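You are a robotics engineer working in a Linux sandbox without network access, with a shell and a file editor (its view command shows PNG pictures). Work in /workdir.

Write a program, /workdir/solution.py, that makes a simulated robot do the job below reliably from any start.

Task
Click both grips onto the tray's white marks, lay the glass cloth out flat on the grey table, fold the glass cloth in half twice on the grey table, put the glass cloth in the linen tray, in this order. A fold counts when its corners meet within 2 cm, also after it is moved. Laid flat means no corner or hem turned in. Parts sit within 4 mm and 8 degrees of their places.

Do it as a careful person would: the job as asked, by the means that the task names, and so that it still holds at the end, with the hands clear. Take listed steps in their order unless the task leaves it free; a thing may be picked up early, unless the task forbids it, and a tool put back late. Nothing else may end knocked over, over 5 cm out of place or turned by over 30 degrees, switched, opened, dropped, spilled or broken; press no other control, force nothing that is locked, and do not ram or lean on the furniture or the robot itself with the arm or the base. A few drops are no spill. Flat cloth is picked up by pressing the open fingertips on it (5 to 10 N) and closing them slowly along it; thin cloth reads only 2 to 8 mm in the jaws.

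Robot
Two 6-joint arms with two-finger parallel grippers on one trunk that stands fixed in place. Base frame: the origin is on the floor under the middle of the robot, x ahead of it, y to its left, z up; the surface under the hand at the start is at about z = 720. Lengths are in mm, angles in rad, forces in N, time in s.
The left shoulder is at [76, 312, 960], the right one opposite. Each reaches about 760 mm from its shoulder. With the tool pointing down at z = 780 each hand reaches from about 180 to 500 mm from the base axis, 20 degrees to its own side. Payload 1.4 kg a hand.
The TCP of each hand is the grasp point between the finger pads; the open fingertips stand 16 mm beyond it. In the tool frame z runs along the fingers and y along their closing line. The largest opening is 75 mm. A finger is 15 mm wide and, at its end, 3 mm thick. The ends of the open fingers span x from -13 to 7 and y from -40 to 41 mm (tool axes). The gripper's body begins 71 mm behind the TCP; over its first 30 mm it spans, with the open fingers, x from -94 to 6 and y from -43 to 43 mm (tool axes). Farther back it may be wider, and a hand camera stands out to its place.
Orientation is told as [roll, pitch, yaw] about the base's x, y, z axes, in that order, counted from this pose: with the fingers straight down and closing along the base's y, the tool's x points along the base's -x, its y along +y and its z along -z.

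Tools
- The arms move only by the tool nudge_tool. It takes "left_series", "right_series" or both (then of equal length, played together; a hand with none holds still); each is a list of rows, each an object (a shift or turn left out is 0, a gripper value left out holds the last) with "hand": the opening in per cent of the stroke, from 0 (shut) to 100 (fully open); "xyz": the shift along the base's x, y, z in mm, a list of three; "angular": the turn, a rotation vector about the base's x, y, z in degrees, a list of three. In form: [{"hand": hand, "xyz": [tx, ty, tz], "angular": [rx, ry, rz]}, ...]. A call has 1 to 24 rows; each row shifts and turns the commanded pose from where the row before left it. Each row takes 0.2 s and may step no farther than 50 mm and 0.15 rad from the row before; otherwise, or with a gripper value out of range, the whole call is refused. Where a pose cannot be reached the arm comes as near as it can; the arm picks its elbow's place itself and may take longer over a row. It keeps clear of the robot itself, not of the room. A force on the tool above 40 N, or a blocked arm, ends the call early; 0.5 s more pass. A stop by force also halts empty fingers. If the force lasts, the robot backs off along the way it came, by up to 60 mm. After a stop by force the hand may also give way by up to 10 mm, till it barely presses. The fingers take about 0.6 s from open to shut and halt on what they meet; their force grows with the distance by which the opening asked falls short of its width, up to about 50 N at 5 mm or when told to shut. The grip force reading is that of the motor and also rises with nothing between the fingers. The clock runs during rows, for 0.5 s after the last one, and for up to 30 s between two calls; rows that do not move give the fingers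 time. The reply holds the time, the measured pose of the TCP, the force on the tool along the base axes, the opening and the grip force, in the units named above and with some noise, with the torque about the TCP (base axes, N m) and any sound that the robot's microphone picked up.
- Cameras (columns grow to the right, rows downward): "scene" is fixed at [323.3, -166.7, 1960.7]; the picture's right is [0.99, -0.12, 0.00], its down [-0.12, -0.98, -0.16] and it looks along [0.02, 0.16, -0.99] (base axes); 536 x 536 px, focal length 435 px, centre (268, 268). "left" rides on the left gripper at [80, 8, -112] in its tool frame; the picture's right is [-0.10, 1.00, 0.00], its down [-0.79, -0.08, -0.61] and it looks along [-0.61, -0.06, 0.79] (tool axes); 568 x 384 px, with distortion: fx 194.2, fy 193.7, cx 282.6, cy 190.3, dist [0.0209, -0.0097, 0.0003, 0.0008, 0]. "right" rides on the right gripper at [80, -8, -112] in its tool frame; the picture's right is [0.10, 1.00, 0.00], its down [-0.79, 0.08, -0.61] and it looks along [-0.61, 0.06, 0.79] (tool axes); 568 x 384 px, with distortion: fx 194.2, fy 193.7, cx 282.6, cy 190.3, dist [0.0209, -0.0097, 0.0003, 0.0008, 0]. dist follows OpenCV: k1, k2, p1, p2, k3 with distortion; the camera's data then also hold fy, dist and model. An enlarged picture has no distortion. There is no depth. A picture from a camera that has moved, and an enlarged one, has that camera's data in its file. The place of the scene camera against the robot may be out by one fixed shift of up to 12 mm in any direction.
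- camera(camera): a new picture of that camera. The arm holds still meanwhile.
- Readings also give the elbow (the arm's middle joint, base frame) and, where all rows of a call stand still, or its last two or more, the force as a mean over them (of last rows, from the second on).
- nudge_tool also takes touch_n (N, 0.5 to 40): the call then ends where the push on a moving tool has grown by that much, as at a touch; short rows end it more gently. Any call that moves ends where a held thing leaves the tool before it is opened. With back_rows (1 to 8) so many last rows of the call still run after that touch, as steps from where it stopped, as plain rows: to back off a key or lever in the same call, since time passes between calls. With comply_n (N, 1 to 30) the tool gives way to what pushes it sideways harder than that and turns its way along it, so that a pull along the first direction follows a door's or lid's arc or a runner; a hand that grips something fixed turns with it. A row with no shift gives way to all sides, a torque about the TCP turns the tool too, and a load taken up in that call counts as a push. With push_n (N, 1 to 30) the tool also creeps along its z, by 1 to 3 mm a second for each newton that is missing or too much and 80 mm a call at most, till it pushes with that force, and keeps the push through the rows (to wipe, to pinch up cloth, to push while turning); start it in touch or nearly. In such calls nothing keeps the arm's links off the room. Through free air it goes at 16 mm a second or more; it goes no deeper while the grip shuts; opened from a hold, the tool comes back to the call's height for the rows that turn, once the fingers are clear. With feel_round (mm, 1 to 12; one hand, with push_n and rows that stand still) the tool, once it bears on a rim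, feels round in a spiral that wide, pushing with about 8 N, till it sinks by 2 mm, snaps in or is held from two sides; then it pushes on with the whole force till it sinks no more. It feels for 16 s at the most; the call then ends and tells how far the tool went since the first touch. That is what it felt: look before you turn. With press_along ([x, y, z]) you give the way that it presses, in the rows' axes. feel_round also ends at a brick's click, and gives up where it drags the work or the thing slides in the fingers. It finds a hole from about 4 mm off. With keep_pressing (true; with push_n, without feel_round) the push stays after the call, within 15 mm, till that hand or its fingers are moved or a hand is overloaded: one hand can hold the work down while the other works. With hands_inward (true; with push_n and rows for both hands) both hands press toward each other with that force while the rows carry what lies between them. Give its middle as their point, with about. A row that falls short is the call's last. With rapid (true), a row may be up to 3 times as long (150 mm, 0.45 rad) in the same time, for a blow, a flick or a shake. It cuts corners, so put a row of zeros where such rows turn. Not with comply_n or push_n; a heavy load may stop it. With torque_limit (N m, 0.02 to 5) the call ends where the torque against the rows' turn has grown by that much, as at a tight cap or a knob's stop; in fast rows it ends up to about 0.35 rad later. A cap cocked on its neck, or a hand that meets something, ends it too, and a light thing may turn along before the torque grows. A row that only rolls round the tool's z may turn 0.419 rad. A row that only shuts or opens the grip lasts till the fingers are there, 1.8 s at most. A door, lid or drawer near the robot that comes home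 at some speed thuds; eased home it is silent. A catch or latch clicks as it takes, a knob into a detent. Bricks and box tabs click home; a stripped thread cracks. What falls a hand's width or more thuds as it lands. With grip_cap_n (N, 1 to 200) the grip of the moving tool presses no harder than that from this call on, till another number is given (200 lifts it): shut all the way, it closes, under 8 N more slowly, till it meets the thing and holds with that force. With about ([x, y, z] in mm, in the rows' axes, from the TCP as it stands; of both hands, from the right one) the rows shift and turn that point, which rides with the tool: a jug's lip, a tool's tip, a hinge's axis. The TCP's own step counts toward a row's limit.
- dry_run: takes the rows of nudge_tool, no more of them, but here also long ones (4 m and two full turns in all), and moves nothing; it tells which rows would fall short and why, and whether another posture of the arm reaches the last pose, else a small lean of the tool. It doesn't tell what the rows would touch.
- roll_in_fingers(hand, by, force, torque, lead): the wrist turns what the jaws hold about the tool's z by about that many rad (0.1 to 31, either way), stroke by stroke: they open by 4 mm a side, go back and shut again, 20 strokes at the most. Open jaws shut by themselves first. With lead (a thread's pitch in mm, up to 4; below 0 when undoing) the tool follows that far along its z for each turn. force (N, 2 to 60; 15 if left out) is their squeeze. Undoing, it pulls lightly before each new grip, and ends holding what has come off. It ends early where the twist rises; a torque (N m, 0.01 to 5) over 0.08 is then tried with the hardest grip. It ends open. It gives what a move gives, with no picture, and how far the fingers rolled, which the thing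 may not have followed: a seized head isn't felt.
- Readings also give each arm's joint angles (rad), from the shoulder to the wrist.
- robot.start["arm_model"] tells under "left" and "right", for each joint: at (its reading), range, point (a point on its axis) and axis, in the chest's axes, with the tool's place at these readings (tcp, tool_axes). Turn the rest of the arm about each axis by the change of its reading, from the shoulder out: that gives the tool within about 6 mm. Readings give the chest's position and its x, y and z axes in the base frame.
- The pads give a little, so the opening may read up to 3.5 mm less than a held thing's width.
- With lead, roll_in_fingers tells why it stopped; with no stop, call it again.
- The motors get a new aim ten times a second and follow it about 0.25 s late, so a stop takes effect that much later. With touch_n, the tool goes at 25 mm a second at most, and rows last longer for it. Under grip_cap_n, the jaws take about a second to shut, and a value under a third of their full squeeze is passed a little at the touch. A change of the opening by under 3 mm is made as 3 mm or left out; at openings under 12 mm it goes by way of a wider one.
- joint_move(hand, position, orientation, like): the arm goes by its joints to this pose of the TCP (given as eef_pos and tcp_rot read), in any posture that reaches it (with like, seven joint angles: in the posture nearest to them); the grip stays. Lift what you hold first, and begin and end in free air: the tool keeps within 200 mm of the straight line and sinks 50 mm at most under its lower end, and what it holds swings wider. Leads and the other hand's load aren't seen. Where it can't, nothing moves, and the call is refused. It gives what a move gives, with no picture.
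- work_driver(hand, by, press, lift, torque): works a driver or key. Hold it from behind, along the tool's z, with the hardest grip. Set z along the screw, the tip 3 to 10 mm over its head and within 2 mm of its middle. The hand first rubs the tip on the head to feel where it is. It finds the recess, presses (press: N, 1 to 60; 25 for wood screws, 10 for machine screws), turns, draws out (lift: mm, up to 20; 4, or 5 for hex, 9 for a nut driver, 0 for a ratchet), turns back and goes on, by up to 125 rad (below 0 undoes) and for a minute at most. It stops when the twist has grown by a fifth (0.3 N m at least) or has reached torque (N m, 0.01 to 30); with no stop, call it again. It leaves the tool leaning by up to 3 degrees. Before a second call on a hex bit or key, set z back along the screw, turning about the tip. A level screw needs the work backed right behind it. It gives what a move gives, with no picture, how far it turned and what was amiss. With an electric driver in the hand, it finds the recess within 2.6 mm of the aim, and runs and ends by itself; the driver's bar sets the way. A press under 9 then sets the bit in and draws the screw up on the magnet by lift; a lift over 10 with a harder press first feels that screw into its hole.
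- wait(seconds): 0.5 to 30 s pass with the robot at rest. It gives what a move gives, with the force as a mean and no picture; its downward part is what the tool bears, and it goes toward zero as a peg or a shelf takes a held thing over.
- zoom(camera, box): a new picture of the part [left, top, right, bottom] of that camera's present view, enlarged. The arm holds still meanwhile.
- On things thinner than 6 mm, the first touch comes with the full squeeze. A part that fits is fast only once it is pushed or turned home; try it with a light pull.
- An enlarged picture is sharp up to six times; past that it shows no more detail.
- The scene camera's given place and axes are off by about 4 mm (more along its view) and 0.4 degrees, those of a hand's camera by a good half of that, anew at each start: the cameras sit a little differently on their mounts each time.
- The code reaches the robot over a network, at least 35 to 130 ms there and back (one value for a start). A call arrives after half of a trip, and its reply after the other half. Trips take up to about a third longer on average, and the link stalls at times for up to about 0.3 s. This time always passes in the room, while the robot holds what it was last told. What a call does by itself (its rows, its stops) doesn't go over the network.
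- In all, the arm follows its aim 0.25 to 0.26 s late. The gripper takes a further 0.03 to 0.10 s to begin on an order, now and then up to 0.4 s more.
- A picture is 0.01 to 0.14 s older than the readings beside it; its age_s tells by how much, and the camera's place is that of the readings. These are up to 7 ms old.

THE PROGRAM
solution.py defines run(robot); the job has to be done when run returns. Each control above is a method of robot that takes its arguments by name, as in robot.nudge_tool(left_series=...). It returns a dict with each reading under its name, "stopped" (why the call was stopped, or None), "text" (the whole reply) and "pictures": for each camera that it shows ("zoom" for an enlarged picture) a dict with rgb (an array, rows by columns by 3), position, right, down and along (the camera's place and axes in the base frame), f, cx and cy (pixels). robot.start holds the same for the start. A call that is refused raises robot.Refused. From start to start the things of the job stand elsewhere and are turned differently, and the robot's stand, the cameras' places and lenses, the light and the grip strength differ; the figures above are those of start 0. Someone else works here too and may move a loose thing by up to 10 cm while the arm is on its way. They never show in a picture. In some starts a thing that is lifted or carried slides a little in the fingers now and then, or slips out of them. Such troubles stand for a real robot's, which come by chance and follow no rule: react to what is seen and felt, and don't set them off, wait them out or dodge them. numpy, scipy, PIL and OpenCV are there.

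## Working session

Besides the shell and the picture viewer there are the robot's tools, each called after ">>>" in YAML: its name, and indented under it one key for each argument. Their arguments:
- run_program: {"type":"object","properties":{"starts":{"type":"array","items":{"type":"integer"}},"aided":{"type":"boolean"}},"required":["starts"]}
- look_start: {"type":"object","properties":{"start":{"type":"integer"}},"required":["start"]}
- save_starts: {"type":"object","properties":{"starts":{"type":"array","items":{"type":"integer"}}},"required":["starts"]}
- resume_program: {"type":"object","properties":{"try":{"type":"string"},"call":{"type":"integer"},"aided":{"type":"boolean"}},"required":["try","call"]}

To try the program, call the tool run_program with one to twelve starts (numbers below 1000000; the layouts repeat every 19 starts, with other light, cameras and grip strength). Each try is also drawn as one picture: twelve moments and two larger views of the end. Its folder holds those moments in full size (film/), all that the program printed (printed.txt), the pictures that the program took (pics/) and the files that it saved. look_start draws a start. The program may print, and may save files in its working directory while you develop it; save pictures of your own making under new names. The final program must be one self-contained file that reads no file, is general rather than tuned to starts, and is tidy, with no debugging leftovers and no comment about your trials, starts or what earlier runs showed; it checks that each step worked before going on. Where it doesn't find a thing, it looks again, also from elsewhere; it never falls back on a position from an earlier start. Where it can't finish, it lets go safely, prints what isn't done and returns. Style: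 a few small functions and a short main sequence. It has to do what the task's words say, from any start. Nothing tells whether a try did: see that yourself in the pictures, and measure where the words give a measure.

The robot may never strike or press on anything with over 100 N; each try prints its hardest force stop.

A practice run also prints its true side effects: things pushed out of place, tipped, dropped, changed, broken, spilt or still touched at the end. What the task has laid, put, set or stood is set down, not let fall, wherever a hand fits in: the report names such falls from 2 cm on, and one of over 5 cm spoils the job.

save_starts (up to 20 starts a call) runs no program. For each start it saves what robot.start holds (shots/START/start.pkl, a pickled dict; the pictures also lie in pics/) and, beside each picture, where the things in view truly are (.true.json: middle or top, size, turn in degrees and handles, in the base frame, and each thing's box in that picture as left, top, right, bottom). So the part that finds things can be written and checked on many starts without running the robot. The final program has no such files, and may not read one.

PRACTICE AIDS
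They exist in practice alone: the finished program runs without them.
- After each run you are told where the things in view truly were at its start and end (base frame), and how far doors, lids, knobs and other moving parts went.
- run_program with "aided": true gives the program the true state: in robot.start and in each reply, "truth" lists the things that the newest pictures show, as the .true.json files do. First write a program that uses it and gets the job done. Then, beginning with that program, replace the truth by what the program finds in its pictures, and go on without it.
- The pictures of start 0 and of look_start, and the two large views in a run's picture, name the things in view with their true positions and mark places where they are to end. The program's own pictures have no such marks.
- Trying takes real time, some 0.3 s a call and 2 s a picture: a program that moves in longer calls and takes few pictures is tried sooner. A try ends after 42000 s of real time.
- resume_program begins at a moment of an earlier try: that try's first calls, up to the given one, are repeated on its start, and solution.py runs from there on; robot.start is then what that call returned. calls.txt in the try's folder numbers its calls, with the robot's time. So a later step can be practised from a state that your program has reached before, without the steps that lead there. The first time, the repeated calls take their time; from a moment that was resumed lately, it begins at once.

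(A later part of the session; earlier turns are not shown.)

```bash
cd /workdir && cat src/5_cloth.py
```

```text
# ---------------------------------------------------------------- taking hold of the cloth

TOUCH = TABLE + TIP  # the TCP's height when the fingertips stand on the table
PINCH = 42.0  # the opening with which the pinch of a hem begins
MIDDLE_PINCH = 48.0  # and that of the middle line
INSET = (30.0, 9.0)  # from a corner to its pinch: along the long edge, and inward
NEAR_EDGE = 285.0  # where the spread cloth is to begin, clear of the trunk


def sight_tray(rig, tray):
    """Learn both arms' errors from the tray, in postures like those for the cloth."""
    for hand in HANDS:
        for across, z, degrees, lean in ((-190, 880, 40, 25), (-170, 830, 15, 30)):
            place = tray.point(-110, across, z)
            rig.travel({hand: holding(rig, hand, np.r_[max(place[0], 335), place[1:]], facing(degrees, lean))})
            rig.sight_fingers(hand)
            rig.locate(hand, tray.outline, yellowness)
        park(rig, [hand])


def leaning(rig, hand, place, degrees, leans=(20, 27, 34, 41, 47, 10, 0, -10, -20, -28)):
    """The tool at a place with the first lean that reaches it."""
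    for lean in leans:
        pose = Pose(place, facing(degrees, lean))
        if rig.reaches(hand, pose) and rig.reaches(hand, pose, 12 * UP) and rig.reaches(hand, raised(pose, 90)):
            return pose
    raise Trouble("a place on the cloth is out of reach")


def tilted(rot, way, degrees):
    """A tool's orientation with the wrist tipped along a level way."""
    return turn(np.radians(degrees) * np.cross(UP, way)) @ rot


def holding(rig, hand, place, rot, way=heading(180)):
    """The pose at a place, tilted along a way or leant as little as the reach needs."""
    for tilt, lean in sorted(product(range(-42, 46, 7), range(-25, 46, 5)), key=lambda change: 2 * change[0] ** 2 + change[1] ** 2):
        pose = Pose(place, tilted(rot, way, tilt) @ turn([0.0, -np.radians(lean), 0.0]))
        if rig.reaches(hand, pose):
            if tilt or lean: print("      holding", hand, place, tilt, lean)  # DEV
            return pose
    raise Trouble("a place for the cloth is out of reach")


def through(*stages):
    return {h: [stage[h] for stage in stages] for h in stages[0]}


def approach(rig, cloth, goals, opening):
    """Come over a cloth that lies level, and match the hands' pictures to it."""
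    rig.jaws(list(goals), opening)
    rig.travel({h: holding(rig, h, goal.pos + 120 * UP, goal.rot) for h, goal in goals.items()})
    for hand in goals:
        rig.locate(hand, cloth.outline, greenness)
    rig.move({h: raised(goal, 50) for h, goal in goals.items()})
    for hand in goals:
        rig.locate(hand, cloth.outline, greenness)


def bear_down(rig, goals, force, fingers=2):
    """Press the open fingertips down till they have found the table's height, and with two fingers its slope; gives the poses in which they rest."""
    rig.settle({h: raised(goal, 8) for h, goal in goals.items()})
    rig.move({h: raised(goal, 1) for h, goal in goals.items()}, step=8)
    for _ in range(4):
        with suppress(Trouble):
            rig.press(goals, force)
        misses = [rig.rests_at(h, goal, fingers) for h, goal in goals.items()]
        print("      felt", [(round(m[0], 1), round(np.degrees(m[1]), 2)) for m in misses], [rig.now[h + "_contact_force"][2] for h in goals], [rig.pose(h).pos - goal.pos for h, goal in goals.items()])  # DEV
        goals = {h: Pose(at(rig.pose(h).pos, goal.pos[2]), goal.rot) for h, goal in goals.items()}
        if all((fingers < 2 or abs(slope) < 0.008) and abs(height) < 2 for height, slope in misses):
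            break
    return goals


def pinch(rig, goals, force=10, fingers=2):
    """Press the open fingertips on the cloth, gather a pleat, take it with the weight off and lift it a little; gives the poses of the pinch."""
    goals = bear_down(rig, goals, 12, fingers)
    peek(rig, goals, "pressed")  # DEV
    narrow = max(max(rig.width(h) for h in goals) - 32, 13)
    for _ in range(6):
        with suppress(Trouble):  # a call may end as the cloth shifts under the fingers
            rig.press(goals, force)
            rig.jaws(list(goals), *np.arange(max(rig.width(h) for h in goals) - 7, narrow + 3, -7), narrow)
            break
    peek(rig, goals, "gathered")  # DEV
    with suppress(Trouble):
        rig.move({h: raised(goal, 1.5) for h, goal in goals.items()}, step=8)
    for _ in range(3):
        with suppress(Trouble):
            rig.jaws(list(goals), 0)
            break
    print("      shut", [rig.pose(h).pos - goal.pos for h, goal in goals.items()])  # DEV
    with suppress(Trouble):
        rig.move({h: raised(goal, 22) for h, goal in goals.items()}, step=15)
    peek(rig, goals, f"pinched {[rig.width(h) for h in goals]}")  # DEV
    return goals


def check_hold(rig, hands, layers=1):
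    if not all(1.8 * layers - 0.9 < rig.width(h) < 6.5 for h in hands):
        raise Trouble("the fingers do not hold the cloth")


def smooth_out(rig, goals, outward):
    """Set pinched hems down, and open the fingers on them so that the outer ones iron the pleats flat."""
    rig.settle({h: raised(goal, 8) for h, goal in goals.items()}, within=2, tries=2)
    rig.move({h: raised(goal, 1) for h, goal in goals.items()}, step=8)
    rig.press(goals, 5)
    openings = np.linspace(14, PINCH, 4)
    paths = {h: [Pose(goal.pos + opening / 2 * outward[h], goal.rot) for opening in openings] for h, goal in goals.items()}
    rig.move(paths, load=5 * UP, openings=openings)
    peek(rig, goals, "opened")  # DEV
    lift_off(rig, goals)


def set_down(rig):
    """Draw what the hands still hold of the cloth down onto the table, and let go of it."""
    poses = {h: rig.pose(h) for h in HANDS if 1 < rig.width(h) < 8 and rig.pose(h).pos[2] > TOUCH + 45}
    if poses:
        with suppress(Trouble):
            rig.move({h: holding(rig, h, at((LANE, pose.pos[1]), TOUCH + 20), facing(bearing(pose.rot[:, 1]) - 90, 10)) for h, pose in poses.items()}, step=20)
    let_go(rig, HANDS)


# ---------------------------------------------------------------- spreading

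def outward_of(corner):
    return side_of(corner.hand) * heading(corner.inward + 90)


def corner_pose(rig, hand, corner, inset=INSET):
    return leaning(rig, hand, at(corner.place - inset[0] * outward_of(corner) + inset[1] * heading(corner.inward), TOUCH), corner.inward)


def close_look(rig, hand, corner, within):
    """Find a corner again in the hand's picture."""
    view = rig.glance(hand)
    seen = find_corners(view, corner.place, within + 45, corner.inward + np.arange(-15, 16, 3), step=0.5 if within < 30 else 1.0, doubt=0.08)
    print("   near", hand, [(round(float(k.score), 2), (k.place - corner.place)[:2].round(1).tolist(), int(k.inward), k.hand, k.hemmed) for k in seen]); save("close", view.image)  # DEV
    seen = [other for other in seen if other[3:] == corner[3:] and norm(other.place - corner.place) < within]
    if not seen:
        raise Trouble("the corner is no longer there")
    return seen[0]


def touch_corner(rig, hand, corner):
    """Stand the fingertips on a corner, which also tells the table's height there; gives the corner as the hand saw it."""
    rig.jaws([hand], 24)
    rig.travel({hand: raised(corner_pose(rig, hand, corner), 90)})
    rig.move({hand: raised(corner_pose(rig, hand, corner), 55)})
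    corner = close_look(rig, hand, corner, 45)
    bear_down(rig, {hand: corner_pose(rig, hand, corner, (23, 13))}, 8)
    return corner


def take_corner(rig, hand, corner):
    """Pinch up the hem next to a corner, with the outer finger just on its edge."""
    corner = touch_corner(rig, hand, corner)
    lift_off(rig, [hand])
    for roll in (0.0, 1.0, -1.0, 0.0):
        rig.jaws([hand], 62)
        rig.move({hand: raised(corner_pose(rig, hand, corner), 55)})
        with suppress(Trouble):
            corner = close_look(rig, hand, corner, 30)
        rig.settle({hand: raised(corner_pose(rig, hand, corner), 8)}, within=1.5)
        with suppress(Trouble):
            corner = close_look(rig, hand, corner, 15)
        rig.jaws([hand], PINCH)
        goal = corner_pose(rig, hand, corner, (29 + 3 * (hand == "right"), 9))
        goals = pinch(rig, {hand: Pose(goal.pos, tilted(goal.rot, outward_of(corner), roll))}, fingers=1 if roll else 2)
        if 1.2 < rig.width(hand) < 3.3:
            return goals[hand]
        if rig.width(hand) > 1.2:
            smooth_out(rig, goals, {hand: outward_of(corner)})
    raise Trouble("a corner would not be pinched")


def draw_out(rig, hand, corner, target):
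    """Slide a corner to another place under the open fingertips, and turn it square to the robot."""
    touch_corner(rig, hand, corner)
    rig.move({hand: leaning(rig, hand, at(target, TOUCH), 0)}, step=12, load=7 * UP)
    peek(rig, [hand], "slid")  # DEV
    lift_off(rig, [hand])
    park(rig, [hand])


def tighten(rig, stage, span, most):
    """Draw the hands apart till the cloth holds them back; gives the span that keeps it just taut."""
    for span in np.arange(span + 12, most, 12):
        rig.move(stage(span), step=10)
        reached = (rig.pose("left").pos - rig.pose("right").pos)[1]
        if span - reached > 14:
            break
    print("   span", span, round(reached, 1))  # DEV
    return reached + 5


def hang_and_lay(rig, corners, middle):
    """Lift the cloth by two corners till it hangs free, and draw it down over the table."""
    first = take_corner(rig, "right", corners["right"])
    rig.move({"right": Pose(first.pos - 20 * outward_of(corners["right"]) + 15 * UP, first.rot)}, step=15)
    take_corner(rig, "left", corners["left"])

    def both(x, height, lean, span, splay=0.0):
        rots = {h: tilted(facing(0, lean), heading(-90 * side_of(h)), splay) for h in HANDS}
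        return {h: Pose(np.array([x, middle + side_of(h) * span / 2 - TIP * rot[1, 2], TOUCH + height]), rot) for h, rot in rots.items()}

    def furthest(xs, height, lean):
        return next((x for x in xs if all(rig.reaches(h, pose) for h, pose in both(x, height, lean, span).items())), xs[-1])

    span = LONG - 2 * INSET[0] - PINCH - 20
    far, end = furthest(range(720, 400, -10), SHORT, 82) - 8, furthest(range(int(NEAR_EDGE), 400, 5), 0, 0) + INSET[1]
    rig.move(through(both(430, 170, 45, span - 15), both(540, SHORT, 68, span), both(far, SHORT, 82, span)), step=25)
    span = tighten(rig, lambda span: both(far, SHORT, 82, span), span, LONG - 20)
    peek(rig, [], f"hang {far} {end}")  # DEV
    rig.move(through(both(far, SHORT - 35, 80, span), both(end + 110, 100, 30, span, 12), both(end + 30, 28, 5, span, 25)), step=20)
    peek(rig, HANDS, "over")  # DEV
    rig.move(through(both(end + 2, 5, 0, span, 25), both(end + 2, 6, 0, span)), step=10)  # with the fingers splayed, the corners' tips land pointing outward
    peek(rig, HANDS, "down")  # DEV
    smooth_out(rig, both(end + 2, 0, 0, span - 14, -3), {h: side_of(h) * heading(90) for h in HANDS})
    park(rig)


def spread_further(rig, cloth, middle):
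    """Take one step toward a flat cloth."""
    corners = near_pair(cloth)
    if not corners:
        raise Trouble("no two corners lie open")
    left = corners["left"]
    if norm(left.place - corners["right"].place) < 300:
        target = left.place + 130 * heading(left.inward + 135)
        draw_out(rig, "right", left, (max(target[0], 350), target[1]))
    else:
        hang_and_lay(rig, corners, middle)


def flat_corner(rig, cloth, hand, ahead):
    """Where a corner of the spread cloth lies, if it lies open; a hand looks for one that the scene camera does not show."""
    place, inward = cloth.point(ahead, side_of(hand)), cloth.line + 90 + 90 * ahead

    def shown(view):
        seen = find_corners(view, place, 80, inward + np.arange(-15, 16, 5), step=1.0)
        print("   shows", [(round(float(k.score), 2), (k.place - place)[:2].round(1).tolist(), int(k.inward), k.hand, k.hemmed) for k in seen])  # DEV
        return [corner.place for corner in seen if corner.score > 0.72 and norm(corner.place - place) < 40][:1]

    if found := shown(cloth.view):
        return found
    rig.travel({hand: holding(rig, hand, at(cloth.point(0.3 * ahead, side_of(hand)), TOUCH + 90), facing(cloth.line - 90 * side_of(hand), 10))})
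    view = rig.locate(hand, cloth.outline, greenness)
    park(rig, [hand])
    return shown(view)


def lies_flat(rig, cloth, pleat):
    """Whether all four corners lie open, with edges of full length between them; the pinched one may lack a pleat's length."""
    if not cloth.measures(FLAT, 16):
        return False
    ring = [place for corner in (("left", -1), ("right", -1), ("right", 1), ("left", 1)) for place in flat_corner(rig, cloth, *corner)]
    if len(ring) == 4: print("   sides", norm(ring - np.roll(ring, -1, 0), axis=1))  # DEV
    return len(ring) == 4 and (norm(ring - np.roll(ring, -1, 0), axis=1) > np.array([LONG, SHORT] * 2) - (pleat, 22, 22, 22)).all()


# ---------------------------------------------------------------- folding

def end_near(rig, guess, degrees):
    """The middle of the cloth's end that lies near a place, looking along the cloth toward it."""
    points = grid(at(guess, CLOTH_LEVEL), (50, 110), degrees)
    green = rig.look(guess, 120).sample(points, greenness) > 0
    across = green[:10].mean(0) > 0.8
    if across.sum() < 40:
        raise Trouble("the cloth's end is not in sight")
    last = len(green) - 1 - green[::-1, across].argmax(0)
    print("      end", last[::14] - 50)  # DEV
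    return points[int(np.median(last)), 110]


def end_of(rig, cloth, hand):
    return end_near(rig, cloth.point(0, side_of(hand)), cloth.line + 90 * side_of(hand))


def stripe_border(view, place, line, reach=20, level=CLOTH_LEVEL - 1):
    """The point near a place where, going along a bearing, the green gives way to a stripe."""
    points = grid(at(place, level), (reach, 6), line, 0.25)
    green = (view.sample(points, greenness) > 0).mean(1) > 0.5
    ends = np.nonzero(green[:-1] & ~green[1:])[0]
    if not len(ends):
        raise Trouble("a stripe is not in sight")
    return points[ends[0], 24]


def holds_middle(rig, hand, line):
    """Whether the next stripes show a pinch to be a small pleat right on the middle line."""
    view, place = rig.glance(hand), rig.pose(hand).pos
    far, near = (stripe_border(view, place + 55 * heading(way), way, 35) for way in (line, line + 180))
    print("      lopsided", hand, round((far - place) @ heading(line), 1), round((near - place) @ heading(line), 1))  # DEV
    return abs((far + near - 2 * place) @ heading(line) - STRIPE) < 10 and norm(far - near) > 106


def take_middle(rig, hand, goal, line):
    """Pinch up the long middle line at one of its ends."""
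    level = goal.rot
    for roll in (0.0, -1.0, 1.0, -2.0):
        rig.jaws([hand], MIDDLE_PINCH)
        rig.settle({hand: raised(goal, 9)})
        goal = Pose(at(stripe_border(rig.glance(hand), goal.pos, line), TOUCH), tilted(level, heading(line), roll))
        held = pinch(rig, {hand: goal}, force=14, fingers=1)
        if 1.2 < rig.width(hand) < 3.3 and holds_middle(rig, hand, line):
            return held[hand]
        print("   RETRY middle", hand, rig.width(hand))  # DEV
        smooth_out(rig, held, {hand: np.zeros(3)})
    raise Trouble("the cloth's middle would not be pinched")


def first_fold(rig, cloth, middle):
    """Lift the long middle line till both halves hang together, and draw them down away from the robot."""
    ends, line = {h: end_of(rig, cloth, h) for h in HANDS}, cloth.line
    goals = {h: leaning(rig, h, at(ends[h] - 14 * side_of(h) * heading(line + 90), TOUCH), line - 90 * side_of(h), (10, 0, 20)) for h in HANDS}
    approach(rig, cloth, goals, MIDDLE_PINCH)
    goals = {h: take_middle(rig, h, goal, line) for h, goal in goals.items()}
    span, end = norm(goals["left"].pos - goals["right"].pos) + 12, 500

    def both(x, height):
        hanging = height > 100  # both ends are swept back and the left one lands first, or its corner would be run over
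        places = {h: np.array([x, middle + side_of(h) * span / 2, TOUCH + height - 7 * side_of(h) * hanging]) for h in HANDS}
        return {h: holding(rig, h, places[h], facing(side_of(h) * (20 * hanging - 90), 10)) for h in HANDS}

    rig.move(through(both(460, 185), both(end - 238, 175)), step=20)
    check_hold(rig, HANDS)
    peek(rig, HANDS, "hang")  # DEV
    rig.move(through(*(both(end - short, height) for short, height in ((232, 166), (155, 138)))), step=15)
    peek(rig, HANDS, "touch")  # DEV
    rig.move(through(*(both(end - short, height) for short, height in ((105, 108), (58, 62), (14, 18), (0, 9)))), step=15)
    rig.move(through(*(both(end + opening / 2, 8) for opening in (16, 32, 48))), openings=(16, 32, 48))
    rig.move(through(both(end + 24, 9), both(end + 22, 55)), step=15)
    park(rig)


def lower_stripe(view, place, line, guess):
    """How far ahead the lower half's stripe begins at a place; a guess holds where it does not show near there."""
    with suppress(Trouble):
        seen = stripe_border(view, place, line, 38) @ heading(line)
        print("   lower", round(seen - guess, 1))  # DEV
        if abs(seen - guess) < 16:
            return seen
    return guess


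def askew(rig, line, lower):
    """How far the half that the right hand is laying down lies too far ahead, judged by its stripe and that of the lower half."""
    view, place, way, behind = rig.glance("right"), rig.pose("right").pos, heading(line + 90), np.arange(-130, -54, 15)
    lower = lower_stripe(view, place + 20 * way, line, lower)
    upper = [stripe_border(view, place + back * way, line, 40, TABLE + 5) @ heading(line) for back in behind]
    print("      top stripe", np.array(upper) - lower, "hand", round(place @ heading(line) - lower, 1)); save("peek", view.image)  # DEV
    return np.polyval(np.polyfit(behind, upper, 1), 20) - lower + 5


def second_fold(rig, cloth, tray):
    """Sweep up both layers of the strip's right end and roll it over onto the left one, till the fold lies at the middle."""
    line, start = cloth.line, at(end_of(rig, cloth, "right"), TOUCH)
    way, across = heading(line + 90), heading(line)

    def over(forward, height, tilt=0.0):
        return {"right": holding(rig, "right", start + forward * way + height * UP, tilted(facing(line, 15), -way, tilt), -way)}

    approach(rig, cloth, over(15.5, 1, 2.4), 52)
    rig.settle(over(15.5, 9, 2.4))
    held = stripe_border(rig.glance("right"), start + 22 * way, line, 35) @ across
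    held -= pinch(rig, over(15.5, 1, 2.4))["right"].pos @ across - 4
    check_hold(rig, ["right"], layers=2)
    far = end_of(rig, cloth, "left")
    lower = stripe_border(rig.look(far, 120), far - 20 * way, line, 35) @ across
    rig.move(through(over(70, 70), over(160, 140), over(LONG / 2, 175)), step=20)
    start = at(far - LONG * way, TOUCH)
    start += (lower - held - start @ across) * across
    rig.move(through(over(LONG - 150, 125), over(LONG - 100, 80)), step=15)
    rig.calibration = rig.calibration.loosened("right", Calibration.SWUNG)
    with suppress(Trouble):
        rig.locate("right", tray.outline, yellowness)
    forward, excess = LONG - 76, 10.0
    for measured in (False, True):
        lower = lower_stripe(rig.glance("right"), start + (LONG - 20) * way, line, lower)
        start += (lower - held - start @ across) * across
        rig.settle(over(forward, 57), within=2, tries=2)
        if not measured:
            with suppress(Trouble):
                excess = (far - end_near(rig, far - LONG / 2 * way, line - 90)) @ way - LONG / 2
            print("   at", round(forward - LONG), "excess", round(excess + 1.5, 1))  # DEV
            forward = LONG - 65 + 0.8 * np.clip(excess, 0, 20)
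    with suppress(Trouble): print("   at", round(forward - LONG), "excess", round((far - end_near(rig, far - LONG / 2 * way, line - 90)) @ way - LONG / 2 + 1.5, 1))  # DEV
    for tries_left in (2, 1, 0):
        rig.settle(over(forward + 17, 15), within=2, tries=1)
        miss = 0.0
        with suppress(Trouble):
            miss = np.clip(askew(rig, line, lower), -16, 16)
        print("   askew", round(miss, 1))  # DEV
        if abs(miss) < 4 or not tries_left:
            break
        rig.move(over(forward - 30, 92), step=15)
        start -= 0.8 * miss * across
        rig.move(over(forward - 30, 92))
        rig.settle(over(forward, 57), within=2, tries=2)
    rig.jaws(["right"], 14, 34, 34)
    rig.move(through(over(forward + 23, 32), over(forward + 23, 70)), step=10)
    park(rig, ["right"])


def rolled_back(cloth):
    """How far from the packet's loose end the edges of its top layers show."""
    points = grid(cloth.point(0, 1) - 60 * heading(cloth.line + 90), (60, 66), cloth.line - 90)
    steep = np.abs(ndimage.gaussian_filter(np.log(cloth.view.sample(points, lightness) + 10), (1, 2), order=(1, 0))) > 0.022
    green = ndimage.binary_erosion((cloth.view.sample(points, greenness) > 0)[[15, -1]].all(0), iterations=4, border_value=1)
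    return np.percentile(np.r_[0, (steep * np.arange(len(steep))[:, None]).max(0)[green]], 75)


def spreader(pin, way, opening, roll):
    """The left tool with one finger at a pin and the other one further along a way, lifted by a roll."""
    return {"left": Pose(pin.pos + opening / 2 * (way + np.radians(roll) * UP), tilted(pin.rot, -way, roll))}


def pin_down(rig, cloth, back, aside, opening, roll):
    """Stand the left fingers on the packet, the rear one at a distance from the loose end; gives that finger's pose."""
    way, end = heading(cloth.line + 90), end_of(rig, cloth, "left")
    pin = leaning(rig, "left", at(end - back * way + aside * heading(cloth.line), TOUCH + 4), cloth.line, (15, 20, 27, 10))
    goals = spreader(pin, way, opening, roll)
    approach(rig, cloth, goals, opening)
    return Pose(at(bear_down(rig, goals, 8, 1 if roll else 2)["left"].pos - opening / 2 * way, pin.pos[2]), pin.rot)


def stroke(rig, cloth, pin, stages, force):
    """Move the free finger through stages of opening and roll while the other one stays on its pin."""
    with suppress(Trouble):
        rig.move(through(*(spreader(pin, heading(cloth.line + 90), *stage) for stage in stages)), load=force * UP, openings=[stage[0] for stage in stages])


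def lift_off(rig, hands):
    rig.move({h: [raised(rig.pose(h), height) for height in (0, 45)] for h in hands}, step=12)


def unroll(rig, cloth):
    """Pin the packet behind its rolled hem with one finger, and push the roll open with the other."""
    pin = pin_down(rig, cloth, rolled_back(cloth) + 26, -25, 13, 3)
    peek(rig, ["left"], "pinned")  # DEV
    stroke(rig, cloth, pin, [(opening, 3) for opening in np.linspace(13, STROKE, 9)], 7)
    peek(rig, ["left"], "stroked")  # DEV
    lift_off(rig, ["left"])
    park(rig, ["left"])


def uncurl(rig, cloth):
    """Pin the packet with one finger, stroke its curled corners down with the other, and bend them the other way."""
    pin = pin_down(rig, cloth, 75, -55, 26, 0)
    stroke(rig, cloth, pin, ((26, 3), (33, 4.5), (40, 5), (48, 4), (55, 3.5), (62, 3)), 6)
    stroke(rig, cloth, pin, [(opening, 0) for opening in (62, 62, 55, 48, 41, 34)], 11)
    peek(rig, ["left"], "gathered")  # DEV
    stroke(rig, cloth, pin, [(opening, 0) for opening in (42, 50, 58)], 7)
    lift_off(rig, ["left"])
    peek(rig, ["left"], "up")  # DEV
    park(rig, ["left"])


# ---------------------------------------------------------------- putting it away

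LANE = 345.0  # the x along which the packet is pushed past the tray
OVERHANG = 33.0  # how far the packet's loose end juts over the table's edge to be taken


def slide_to_edge(rig, cloth, edge):
    """Push the packet under the fingertips past the tray, till its loose end juts over the table's left edge."""
    line, way = cloth.line, heading(cloth.line + 90)
    loose, closed = (end_of(rig, cloth, hand) for hand in HANDS)
    start = holding(rig, "left", at(loose - 75 * way, TOUCH + 4), facing(line - 30, 10))
    approach(rig, cloth, {"left": start}, 20)
    rig.settle({"left": raised(start, 8)}, within=2, tries=2)
    rig.move({"left": raised(start, 1)}, step=8)
    rig.press({"left": start}, 6)
    fold, trim = edge + OVERHANG - LONG / 2, rig.trim["left"].copy()
    last = fold + (rig.pose("left").pos - closed) @ way
    path = [holding(rig, "left", at((LANE, start.pos[1] + share * (last - start.pos[1])), TOUCH + 4), facing(-30, 10)) for share in (0.1, 0.5, 1)]
    rig.move({"left": path}, step=15, load=6 * UP)
    for _ in range(4):
        miss = at(path[-1].pos - rig.pose("left").pos, 0)
        print("   miss", miss)  # DEV
        with suppress(Trouble):
            miss[1] = np.clip(fold - end_near(rig, (LANE, fold), -90)[1], miss[1] - 15, miss[1] + 15)
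        print("   seen", miss)  # DEV
        if -4 < miss[1] < 2.5:
            break
        rig.trim["left"][:3] += 0.8 * miss
        rig.move({"left": path[-1]}, step=8, load=6 * UP)
    rig.trim["left"], stop = trim, rig.pose("left")
    peek(rig, ["left"], "slid")  # DEV
    rig.press({"left": stop}, 6)  # the pull has to be off before the weight is, or the top layers would be drawn on
    rig.move({"left": [raised(stop, height) for height in (0, 45)]}, step=12)
    park(rig, ["left"])


def take_packet(rig, tray, place):
    """Bring one finger up under the end that juts out at a place on the table's edge, and shut the other on all four layers."""
    def jaw(out, height, opening=STROKE):
        return {"left": Pose(place + out * heading(90) + height * UP - TIP * rot[:, 2] - (opening / 2 + 1.5) * rot[:, 1], rot)}

    for lean in (10, 15, 20, 25, 30, 5, 0):
        rot = tilted(facing(15, lean), heading(105), 50)
        if all(rig.reaches("left", jaw(*stage)["left"]) for stage in ((50, 90), (50, -38), (10, -38))):
            break
    else:
        raise Trouble("the table's edge is out of reach")
    print("   lean", lean)  # DEV
    rig.jaws(["left"], STROKE)
    rig.travel(jaw(50, 90))
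    with suppress(Trouble):
        rig.locate("left", tray.outline, yellowness)
    rig.move(jaw(50, -5))
    rig.settle(jaw(45, -33), within=2, tries=2)
    rig.settle(jaw(11, -33), within=1.5)
    peek(rig, ["left"], "under")  # DEV
    rig.move(through(jaw(7, -22), jaw(8, -12), jaw(9, 3)), step=8)
    peek(rig, ["left"], "up")  # DEV
    with suppress(Trouble):
        rig.move(through(*(jaw(8, 3, opening) for opening in (55, 35, 14))), openings=(55, 35, 14))
    rig.jaws(["left"], 0)
    peek(rig, ["left"], f"shut {rig.width('left')}")  # DEV
    if not 2.8 < rig.width("left") < 6.5:
        rig.jaws(["left"], 35)
        rig.move(through(jaw(45, 3, 35), jaw(50, 50, 35)), step=12)
        raise Trouble("the fingers do not hold all four layers")


def lay_in_tray(rig, tray):
    """Let the packet hang from its level loose end, and draw it down into the tray away from the robot."""
    start, hem = rig.pose("left").pos, heading(0) @ rig.pose("left").rot
    lean, last = np.degrees(np.arctan2(hem[2], -hem[0])), 85

    def carried(place, degrees, tilt=-20):  # with the wrist tipped back, the corners cannot fold under
        ahead = heading(degrees + 90)
        return holding(rig, "left", place, tilted(facing(degrees, lean), ahead, tilt), ahead)

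    def over(along, height):
        return carried(tray.point(along, 14, FLOOR + TIP + height), tray.yaw - 90, -20 if height > 100 else -8)

    rig.move({"left": [carried(start + (0, -18, 14), 0, 20), carried(start + (0, -36, 25), 0, -8)]}, step=15)
    rig.move({"left": [carried(start + (0, -112, 104), 0), carried(at(start + (0, -195, 0), TOUCH + 192), 0),
                       carried(at(start + (0, -180, 0), TOUCH + 295), -30), over(-130, 295), over(-146, 245)]}, step=20)
    peek(rig, ["left"], "hang")  # DEV
    check_hold(rig, ["left"], layers=2)
    wipe = ((-148, 226), (-115, 212), (-70, 197), (-20, 175))  # the fold is dragged along the floor, or it would roll as it lands
    rig.move({"left": [over(*stage) for stage in (*wipe, (20, 135), (50, 90), (75, 45), (last, 18))]}, step=14)
    peek(rig, ["left"], "low")  # DEV
    rig.move({"left": [over(last + opening / 2, 18) for opening in (14, 26)]}, openings=(14, 26))
    rig.move({"left": [over(last + 35, 18), over(last + 38, 45), over(last + 30, 90)]}, step=15)
    park(rig)
```

```bash
cd /workdir && cat src/4_see.py src/2_vision.py
```

```text
# ---------------------------------------------------------------- seeing the cloth

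CLOTH_LEVEL = TABLE + 2
LONG, SHORT = 492.0, 338.0
STRIPE = 14.0  # white stripes run along the long side, the first one on its very edge
FLAT, STRIP, PACKET = (497.0, 323.0), (497.0, 158.0), (252.0, 158.0)  # what the green measures after none, one and two folds

Corner = namedtuple("Corner", "score place inward hand hemmed")
Corner.__doc__ = "A corner that lies open. Looking inward along its short edge, it is on the side of that hand."


def side_of(hand):
    return 1 if hand == "left" else -1


def left_edge(look, tray):
    """The y at which the floor shows beside the table, left of the tray."""
    points = grid(tray.point(50, 170, TABLE), (180, 130))
    view = look(points[180, 130], 180)
    floor = cluster(ndimage.binary_opening(view.sample(points, brownness) > 0, iterations=3), 5)
    floor &= (np.abs(tray.local(points)) > Tray.HALF + 6).any(-1)
    if floor.any(1).sum() < 60:
        raise Trouble("the table's edge is not in sight")
    edge = np.percentile(points[0, floor[floor.any(1)].argmax(1), 1], 20)
    return edge - 14 * max(0.0, view.centre[1] - edge) / (view.centre[2] - TABLE)  # from beyond the edge, the top's side shows too


def box_means(image, step):
    """A function that gives, for each cell, the mean over a box at given distances (mm) from it."""
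    pad = int(100 / step)
    sums = cv2.integral(np.pad(image.astype(np.float32), pad, mode="edge"))

    def mean(rows, cols):
        (top, bottom), (left, right) = (sorted(round(mm / step) + pad for mm in span) for span in (rows, cols))
        part = lambda row, col: sums[row:row + image.shape[0], col:col + image.shape[1]]
        return (part(bottom, right) - part(top, right) - part(bottom, left) + part(top, left)) / ((bottom - top) * (right - left))

    return mean


def find_corners(view, centre, half, bearings, step=2.0, doubt=1.0):
    """Corners of the cloth: a square green patch with bare table beyond it. A hem that does not show costs at most a doubt."""
    found = []
    for inward in bearings:
        points = grid(at(centre, CLOTH_LEVEL), half, inward, step)
        green, light = box_means(view.sample(points, greenness) > 0, step), box_means(view.sample(points, lightness) + 1, step)
        for hand in HANDS:
            way = -side_of(hand) * np.array([1, 1])
            square = (green((0, 12), way * (0, 44)) + green((0, 16), way * (0, 10)) - 1 - green((-10, 0), way * (0, 44))
                      - 2 * green((-26, -10), way * (-10, 44)) - green((-10, 16), way * (-10, 0)))
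            bare = np.maximum(light((-26, -18), way * (2, 42)), light((-12, -2), way * (-12, -4)))
            hem = light((-10, -4), way * (2, 42)) / bare - 1
            stripe = green((20, 58), way * (2, 30)) - green((72, 82), way * (2, 30))
            contrast = np.minimum(0.09, 255 / bare - 1.11)  # a hem cannot outshine a table that is itself white in the picture
            for hemmed, score in ((True, square - np.clip(5 * (contrast - hem), 0, doubt)), (False, square - (1 - stripe) / 2 - 5 * np.maximum(hem - 0.05, 0))):
                for cell in np.argwhere((score > 0.6) & (score == ndimage.maximum_filter(score, 9))):
                    place = points[tuple(cell)] - step / 2 * (heading(inward) + heading(inward + 90)) - hemmed * STRIPE * heading(inward)
                    found.append(Corner(score[tuple(cell)], place, wrap(inward), hand, hemmed))
    best = []
    for corner in sorted(found, key=lambda corner: -corner.score):
        if all(norm(corner.place - other.place) > 30 for other in best):
            best.append(corner)
    return best


class Cloth:
    """The cloth as a camera shows it, with the middle, the sides and the bearing of a rectangle round its green."""

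    def __init__(self, look):
        points = grid(at((480, -20), CLOTH_LEVEL), (330, 600), step=3)
        green = cluster(ndimage.binary_opening(look(points[110, 200], 600).sample(points, greenness) > 0), 5)
        if green.sum() < 500:
            raise Trouble("the cloth is not in sight")
        low, high = points[green].min(0), points[green].max(0)
        middle, half = (low + high) / 2, (high - low)[:2] / 2 + 45
        self.view, self.points = look(middle, half.max()), grid(middle, half)
        self.green = self.view.sample(self.points, greenness)
        centre, self.size, line = rectangle_round(self.points[cluster(ndimage.binary_opening(self.green > 0, iterations=2), 14)])
        self.centre, self.line = at(centre, CLOTH_LEVEL), wrap(line - 90, 180)
        save("cloth", self.view.sample(self.points)[::-1, ::-1]); true_corners(None)  # DEV

    def measures(self, size, within):
        return np.abs(self.size - size).max() < within

    def point(self, ahead, left):
        """A point of the rectangle, told from -1 to 1 across it and along it."""
        return self.centre + ahead * self.size[1] / 2 * heading(self.line) + left * self.size[0] / 2 * heading(self.line + 90)

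    def outline(self, view):
        """The borders of the green, for a cloth that lies level."""
        places, normals = borders(self.green)
        points = self.points[0, 0] + np.c_[places[:, ::-1], np.zeros(len(places))]
        return points, np.c_[normals[:, 0], -normals[:, 1], np.zeros(len(places))]

    def corners(self, bearings):
        found = find_corners(self.view, self.centre, norm(self.size) / 2 + 50, bearings)
        print("   corners", [(round(float(k.score), 2), k.place[:2].astype(int).tolist(), int(k.inward), k.hand, k.hemmed) for k in found])  # DEV
        return found


def near_pair(cloth):
    """The corners of the white hem for both hands, where the cloth lies beyond that hem."""
    hemmed = [corner for corner in cloth.corners(range(-48, 49, 6)) if corner.hemmed]
    for first, second in product(hemmed, hemmed):
        if first.score > 0.75 and first.hand != second.hand and (first.place - second.place)[1] * side_of(first.hand) > 150:
            return {first.hand: first, second.hand: second}

# ---------------------------------------------------------------- pictures

def colour_cast(image):
    """The tint of what should be grey."""
    some = image.reshape(-1, 3)[::5]
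    grey = some[(np.ptp(some, axis=1) < 0.22 * some.max(1)) & (some.max(1) > 70)]
    return np.median(grey / grey.mean(1, keepdims=True), axis=0) if len(grey) > 200 else np.ones(3)


class View:
    """A picture, freed of distortion and colour cast, with its camera."""

    def __init__(self, picture, cast=None):
        self.centre = np.array(picture["position"], float)
        self.axes = np.array([picture["right"], picture["down"], picture["along"]], float).T
        self.focal = np.array([picture["f"], picture.get("fy", picture["f"])])
        self.middle = np.array([picture["cx"], picture["cy"]]) - 0.5
        rgb = picture["rgb"]
        if "dist" in picture:
            lens = np.array([[self.focal[0], 0, self.middle[0]], [0, self.focal[1], self.middle[1]], [0, 0, 1]])
            rgb = cv2.undistort(rgb, lens, np.array(picture["dist"], float))
        image = cv2.GaussianBlur(rgb.astype(np.float32), (0, 0), 0.7)
        self.cast = colour_cast(image) if cast is None else cast
        self.image = (image / self.cast).astype(np.float32)
        self.scored = {None: self.image}

    def moved(self, pivot, change):
        """The same picture with its camera shifted, and turned about a pivot."""
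        view, spin = copy.copy(self), turn(change[3:])
        view.centre, view.axes = pivot + change[:3] + spin @ (self.centre - pivot), spin @ self.axes
        return view

    def pixels(self, points):
        local = (np.asarray(points, float) - self.centre) @ self.axes
        return local[..., :2] / np.maximum(local[..., 2:], 1.0) * self.focal + self.middle

    def sample(self, points, score=None):
        """The picture's colours, or a score of them, at a two-dimensional array of points."""
        where = self.pixels(points).astype(np.float32)
        if score not in self.scored:
            self.scored[score] = score(self.image)
        return cv2.remap(self.scored[score], where[..., 0], where[..., 1], cv2.INTER_LINEAR)


def grid(centre, half, degrees=0.0, step=1.0):
    """Level points round a centre, out to half[0] along a bearing and half[1] across it."""
    along, across = (np.arange(-reach, reach + step / 2, step) for reach in np.broadcast_to(half, 2))
    return centre + along[:, None, None] * heading(degrees) + across[None, :, None] * heading(degrees + 90)


def greenness(image):
    return (image[..., 1] - image[..., 0]) / (image[..., 1] + image[..., 0] + 20) - 0.09


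def lightness(image):
    return image.mean(-1)


def saturation(image):
    return (image[..., 1] - image[..., 2]) / (image[..., 1] + image[..., 2] + 20)


def yellow_hue(image):
    red, green, blue = np.moveaxis(image, -1, 0)
    return np.minimum(saturation(image) - 0.07, (0.4 * (green - blue) - np.abs(red - 1.08 * green)) / (green + 20))


def tray_colour(image):
    colours = image[yellow_hue(image) > 0]
    if len(colours) < 500:
        raise Trouble("the tray is not in sight")
    return np.median(colours[colours[:, 1] > 0.75 * np.percentile(colours[:, 1], 95)], axis=0)


def yellowness(image):
    colour = tray_colour(image)
    score = np.minimum(2 * yellow_hue(image), 0.4 * ((image[..., 1] - image[..., 2]) / (colour[1] - colour[2]) - 0.4))
    enclosed = cv2.morphologyEx((score > 0).astype(np.uint8), cv2.MORPH_CLOSE, np.ones((35, 35)))
    shaded = (cv2.erode(enclosed, np.ones((5, 5))) > 0) & (saturation(image) > 0.75 * saturation(colour))
    return np.where(shaded, np.maximum(score, 0.05), score)


def darkness(image):
    return np.minimum(0.58 - image[..., 1] / tray_colour(image)[1], 0.32 - saturation(image))


def brownness(image):
    red, green, blue = np.moveaxis(image, -1, 0)
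    return np.minimum((red - blue) / (red + blue + 20) - 0.07, np.minimum(red - green - 0.45 * (green - blue), 10) / 100)


def biggest(mask):
    labels, count = ndimage.label(mask)
    return labels == 1 + np.argmax(np.bincount(labels.ravel())[1:]) if count else mask


def cluster(mask, reach):
    """The biggest group of a mask's patches that come within twice a reach of each other."""
    return biggest(ndimage.binary_dilation(mask, iterations=reach)) & mask


def rectangle_round(points):
    """The middle, the sides (long one first) and the bearing of the smallest rectangle round level points."""
    centre, size, angle = cv2.minAreaRect(points[:, :2].astype(np.float32))
    return np.array(centre), np.sort(size)[::-1], wrap(angle + 90 * (size[0] < size[1]), 180)


def borders(score):
    """Where a score changes sign: places as (column, row), and unit normals that point uphill."""
    inside = score > 0
    rows, cols = np.nonzero(inside & ~ndimage.binary_erosion(inside, border_value=1))
    slopes = np.gradient(cv2.GaussianBlur(np.tanh(12 * score), (0, 0), 1.5))
    normals = np.c_[slopes[1][rows, cols], slopes[0][rows, cols]]
    normals /= norm(normals, axis=1, keepdims=True) + 1e-9
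    return np.c_[cols, rows] - 0.45 * normals, normals


def clear_of_fingers(view, pose, width, places):
    """Which places of a hand's picture are neither at its margin nor at the gripper."""
    tip = view.pixels(pose.pos + TIP * pose.rot[:, 2])
    across, below = (places - tip).T
    inside = (places > 5).all(1) & (places < np.array(view.image.shape[1::-1]) - 6).all(1)
    return inside & ((below < -8) | (np.abs(across) > 0.72 * width + 20 + 1.05 * below))


def drawn(view, points, tangents):
    """An anticlockwise outline as a view shows it: places and inward normals."""
    places = view.pixels(points)
    along = view.pixels(points + tangents) - places
    return places, np.c_[along[:, 1], -along[:, 0]] / (norm(along, axis=1, keepdims=True) + 1e-9)


def align(places, normals, draw, prior):
    """Fit draw(change) -> (places, normals) to seen borders: the change, its covariance, the number that fit."""
    root = np.linalg.cholesky(prior)
    guess = np.zeros(len(root))
    for gate in (40, 28, 20, 14, 10, 7, 5, 4, 3, 2.5, 2, 2):
        model, front = draw(root @ guess)
        weight = 2.0 * gate + 4
        far, near = cKDTree(np.c_[model, weight * front]).query(np.c_[places, weight * normals])
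        miss = ((places - model[near]) * front[near]).sum(1)
        trust = (far < 1.5 * gate + 4) / (1 + (2.5 * miss / gate) ** 2) ** 2 / (1.0 + gate) ** 2
        slopes = np.array([((draw(root @ guess + 0.01 * way)[0] - model)[near] * front[near]).sum(1) * 100 for way in root.T])
        certainty = (slopes * trust) @ slopes.T + np.eye(len(root))
        guess += np.linalg.solve(certainty, (slopes * trust) @ miss - guess)
    return root @ guess, root @ np.linalg.solve(certainty, root.T), int(((np.abs(miss) < 1.5) & (far < 7)).sum())
```

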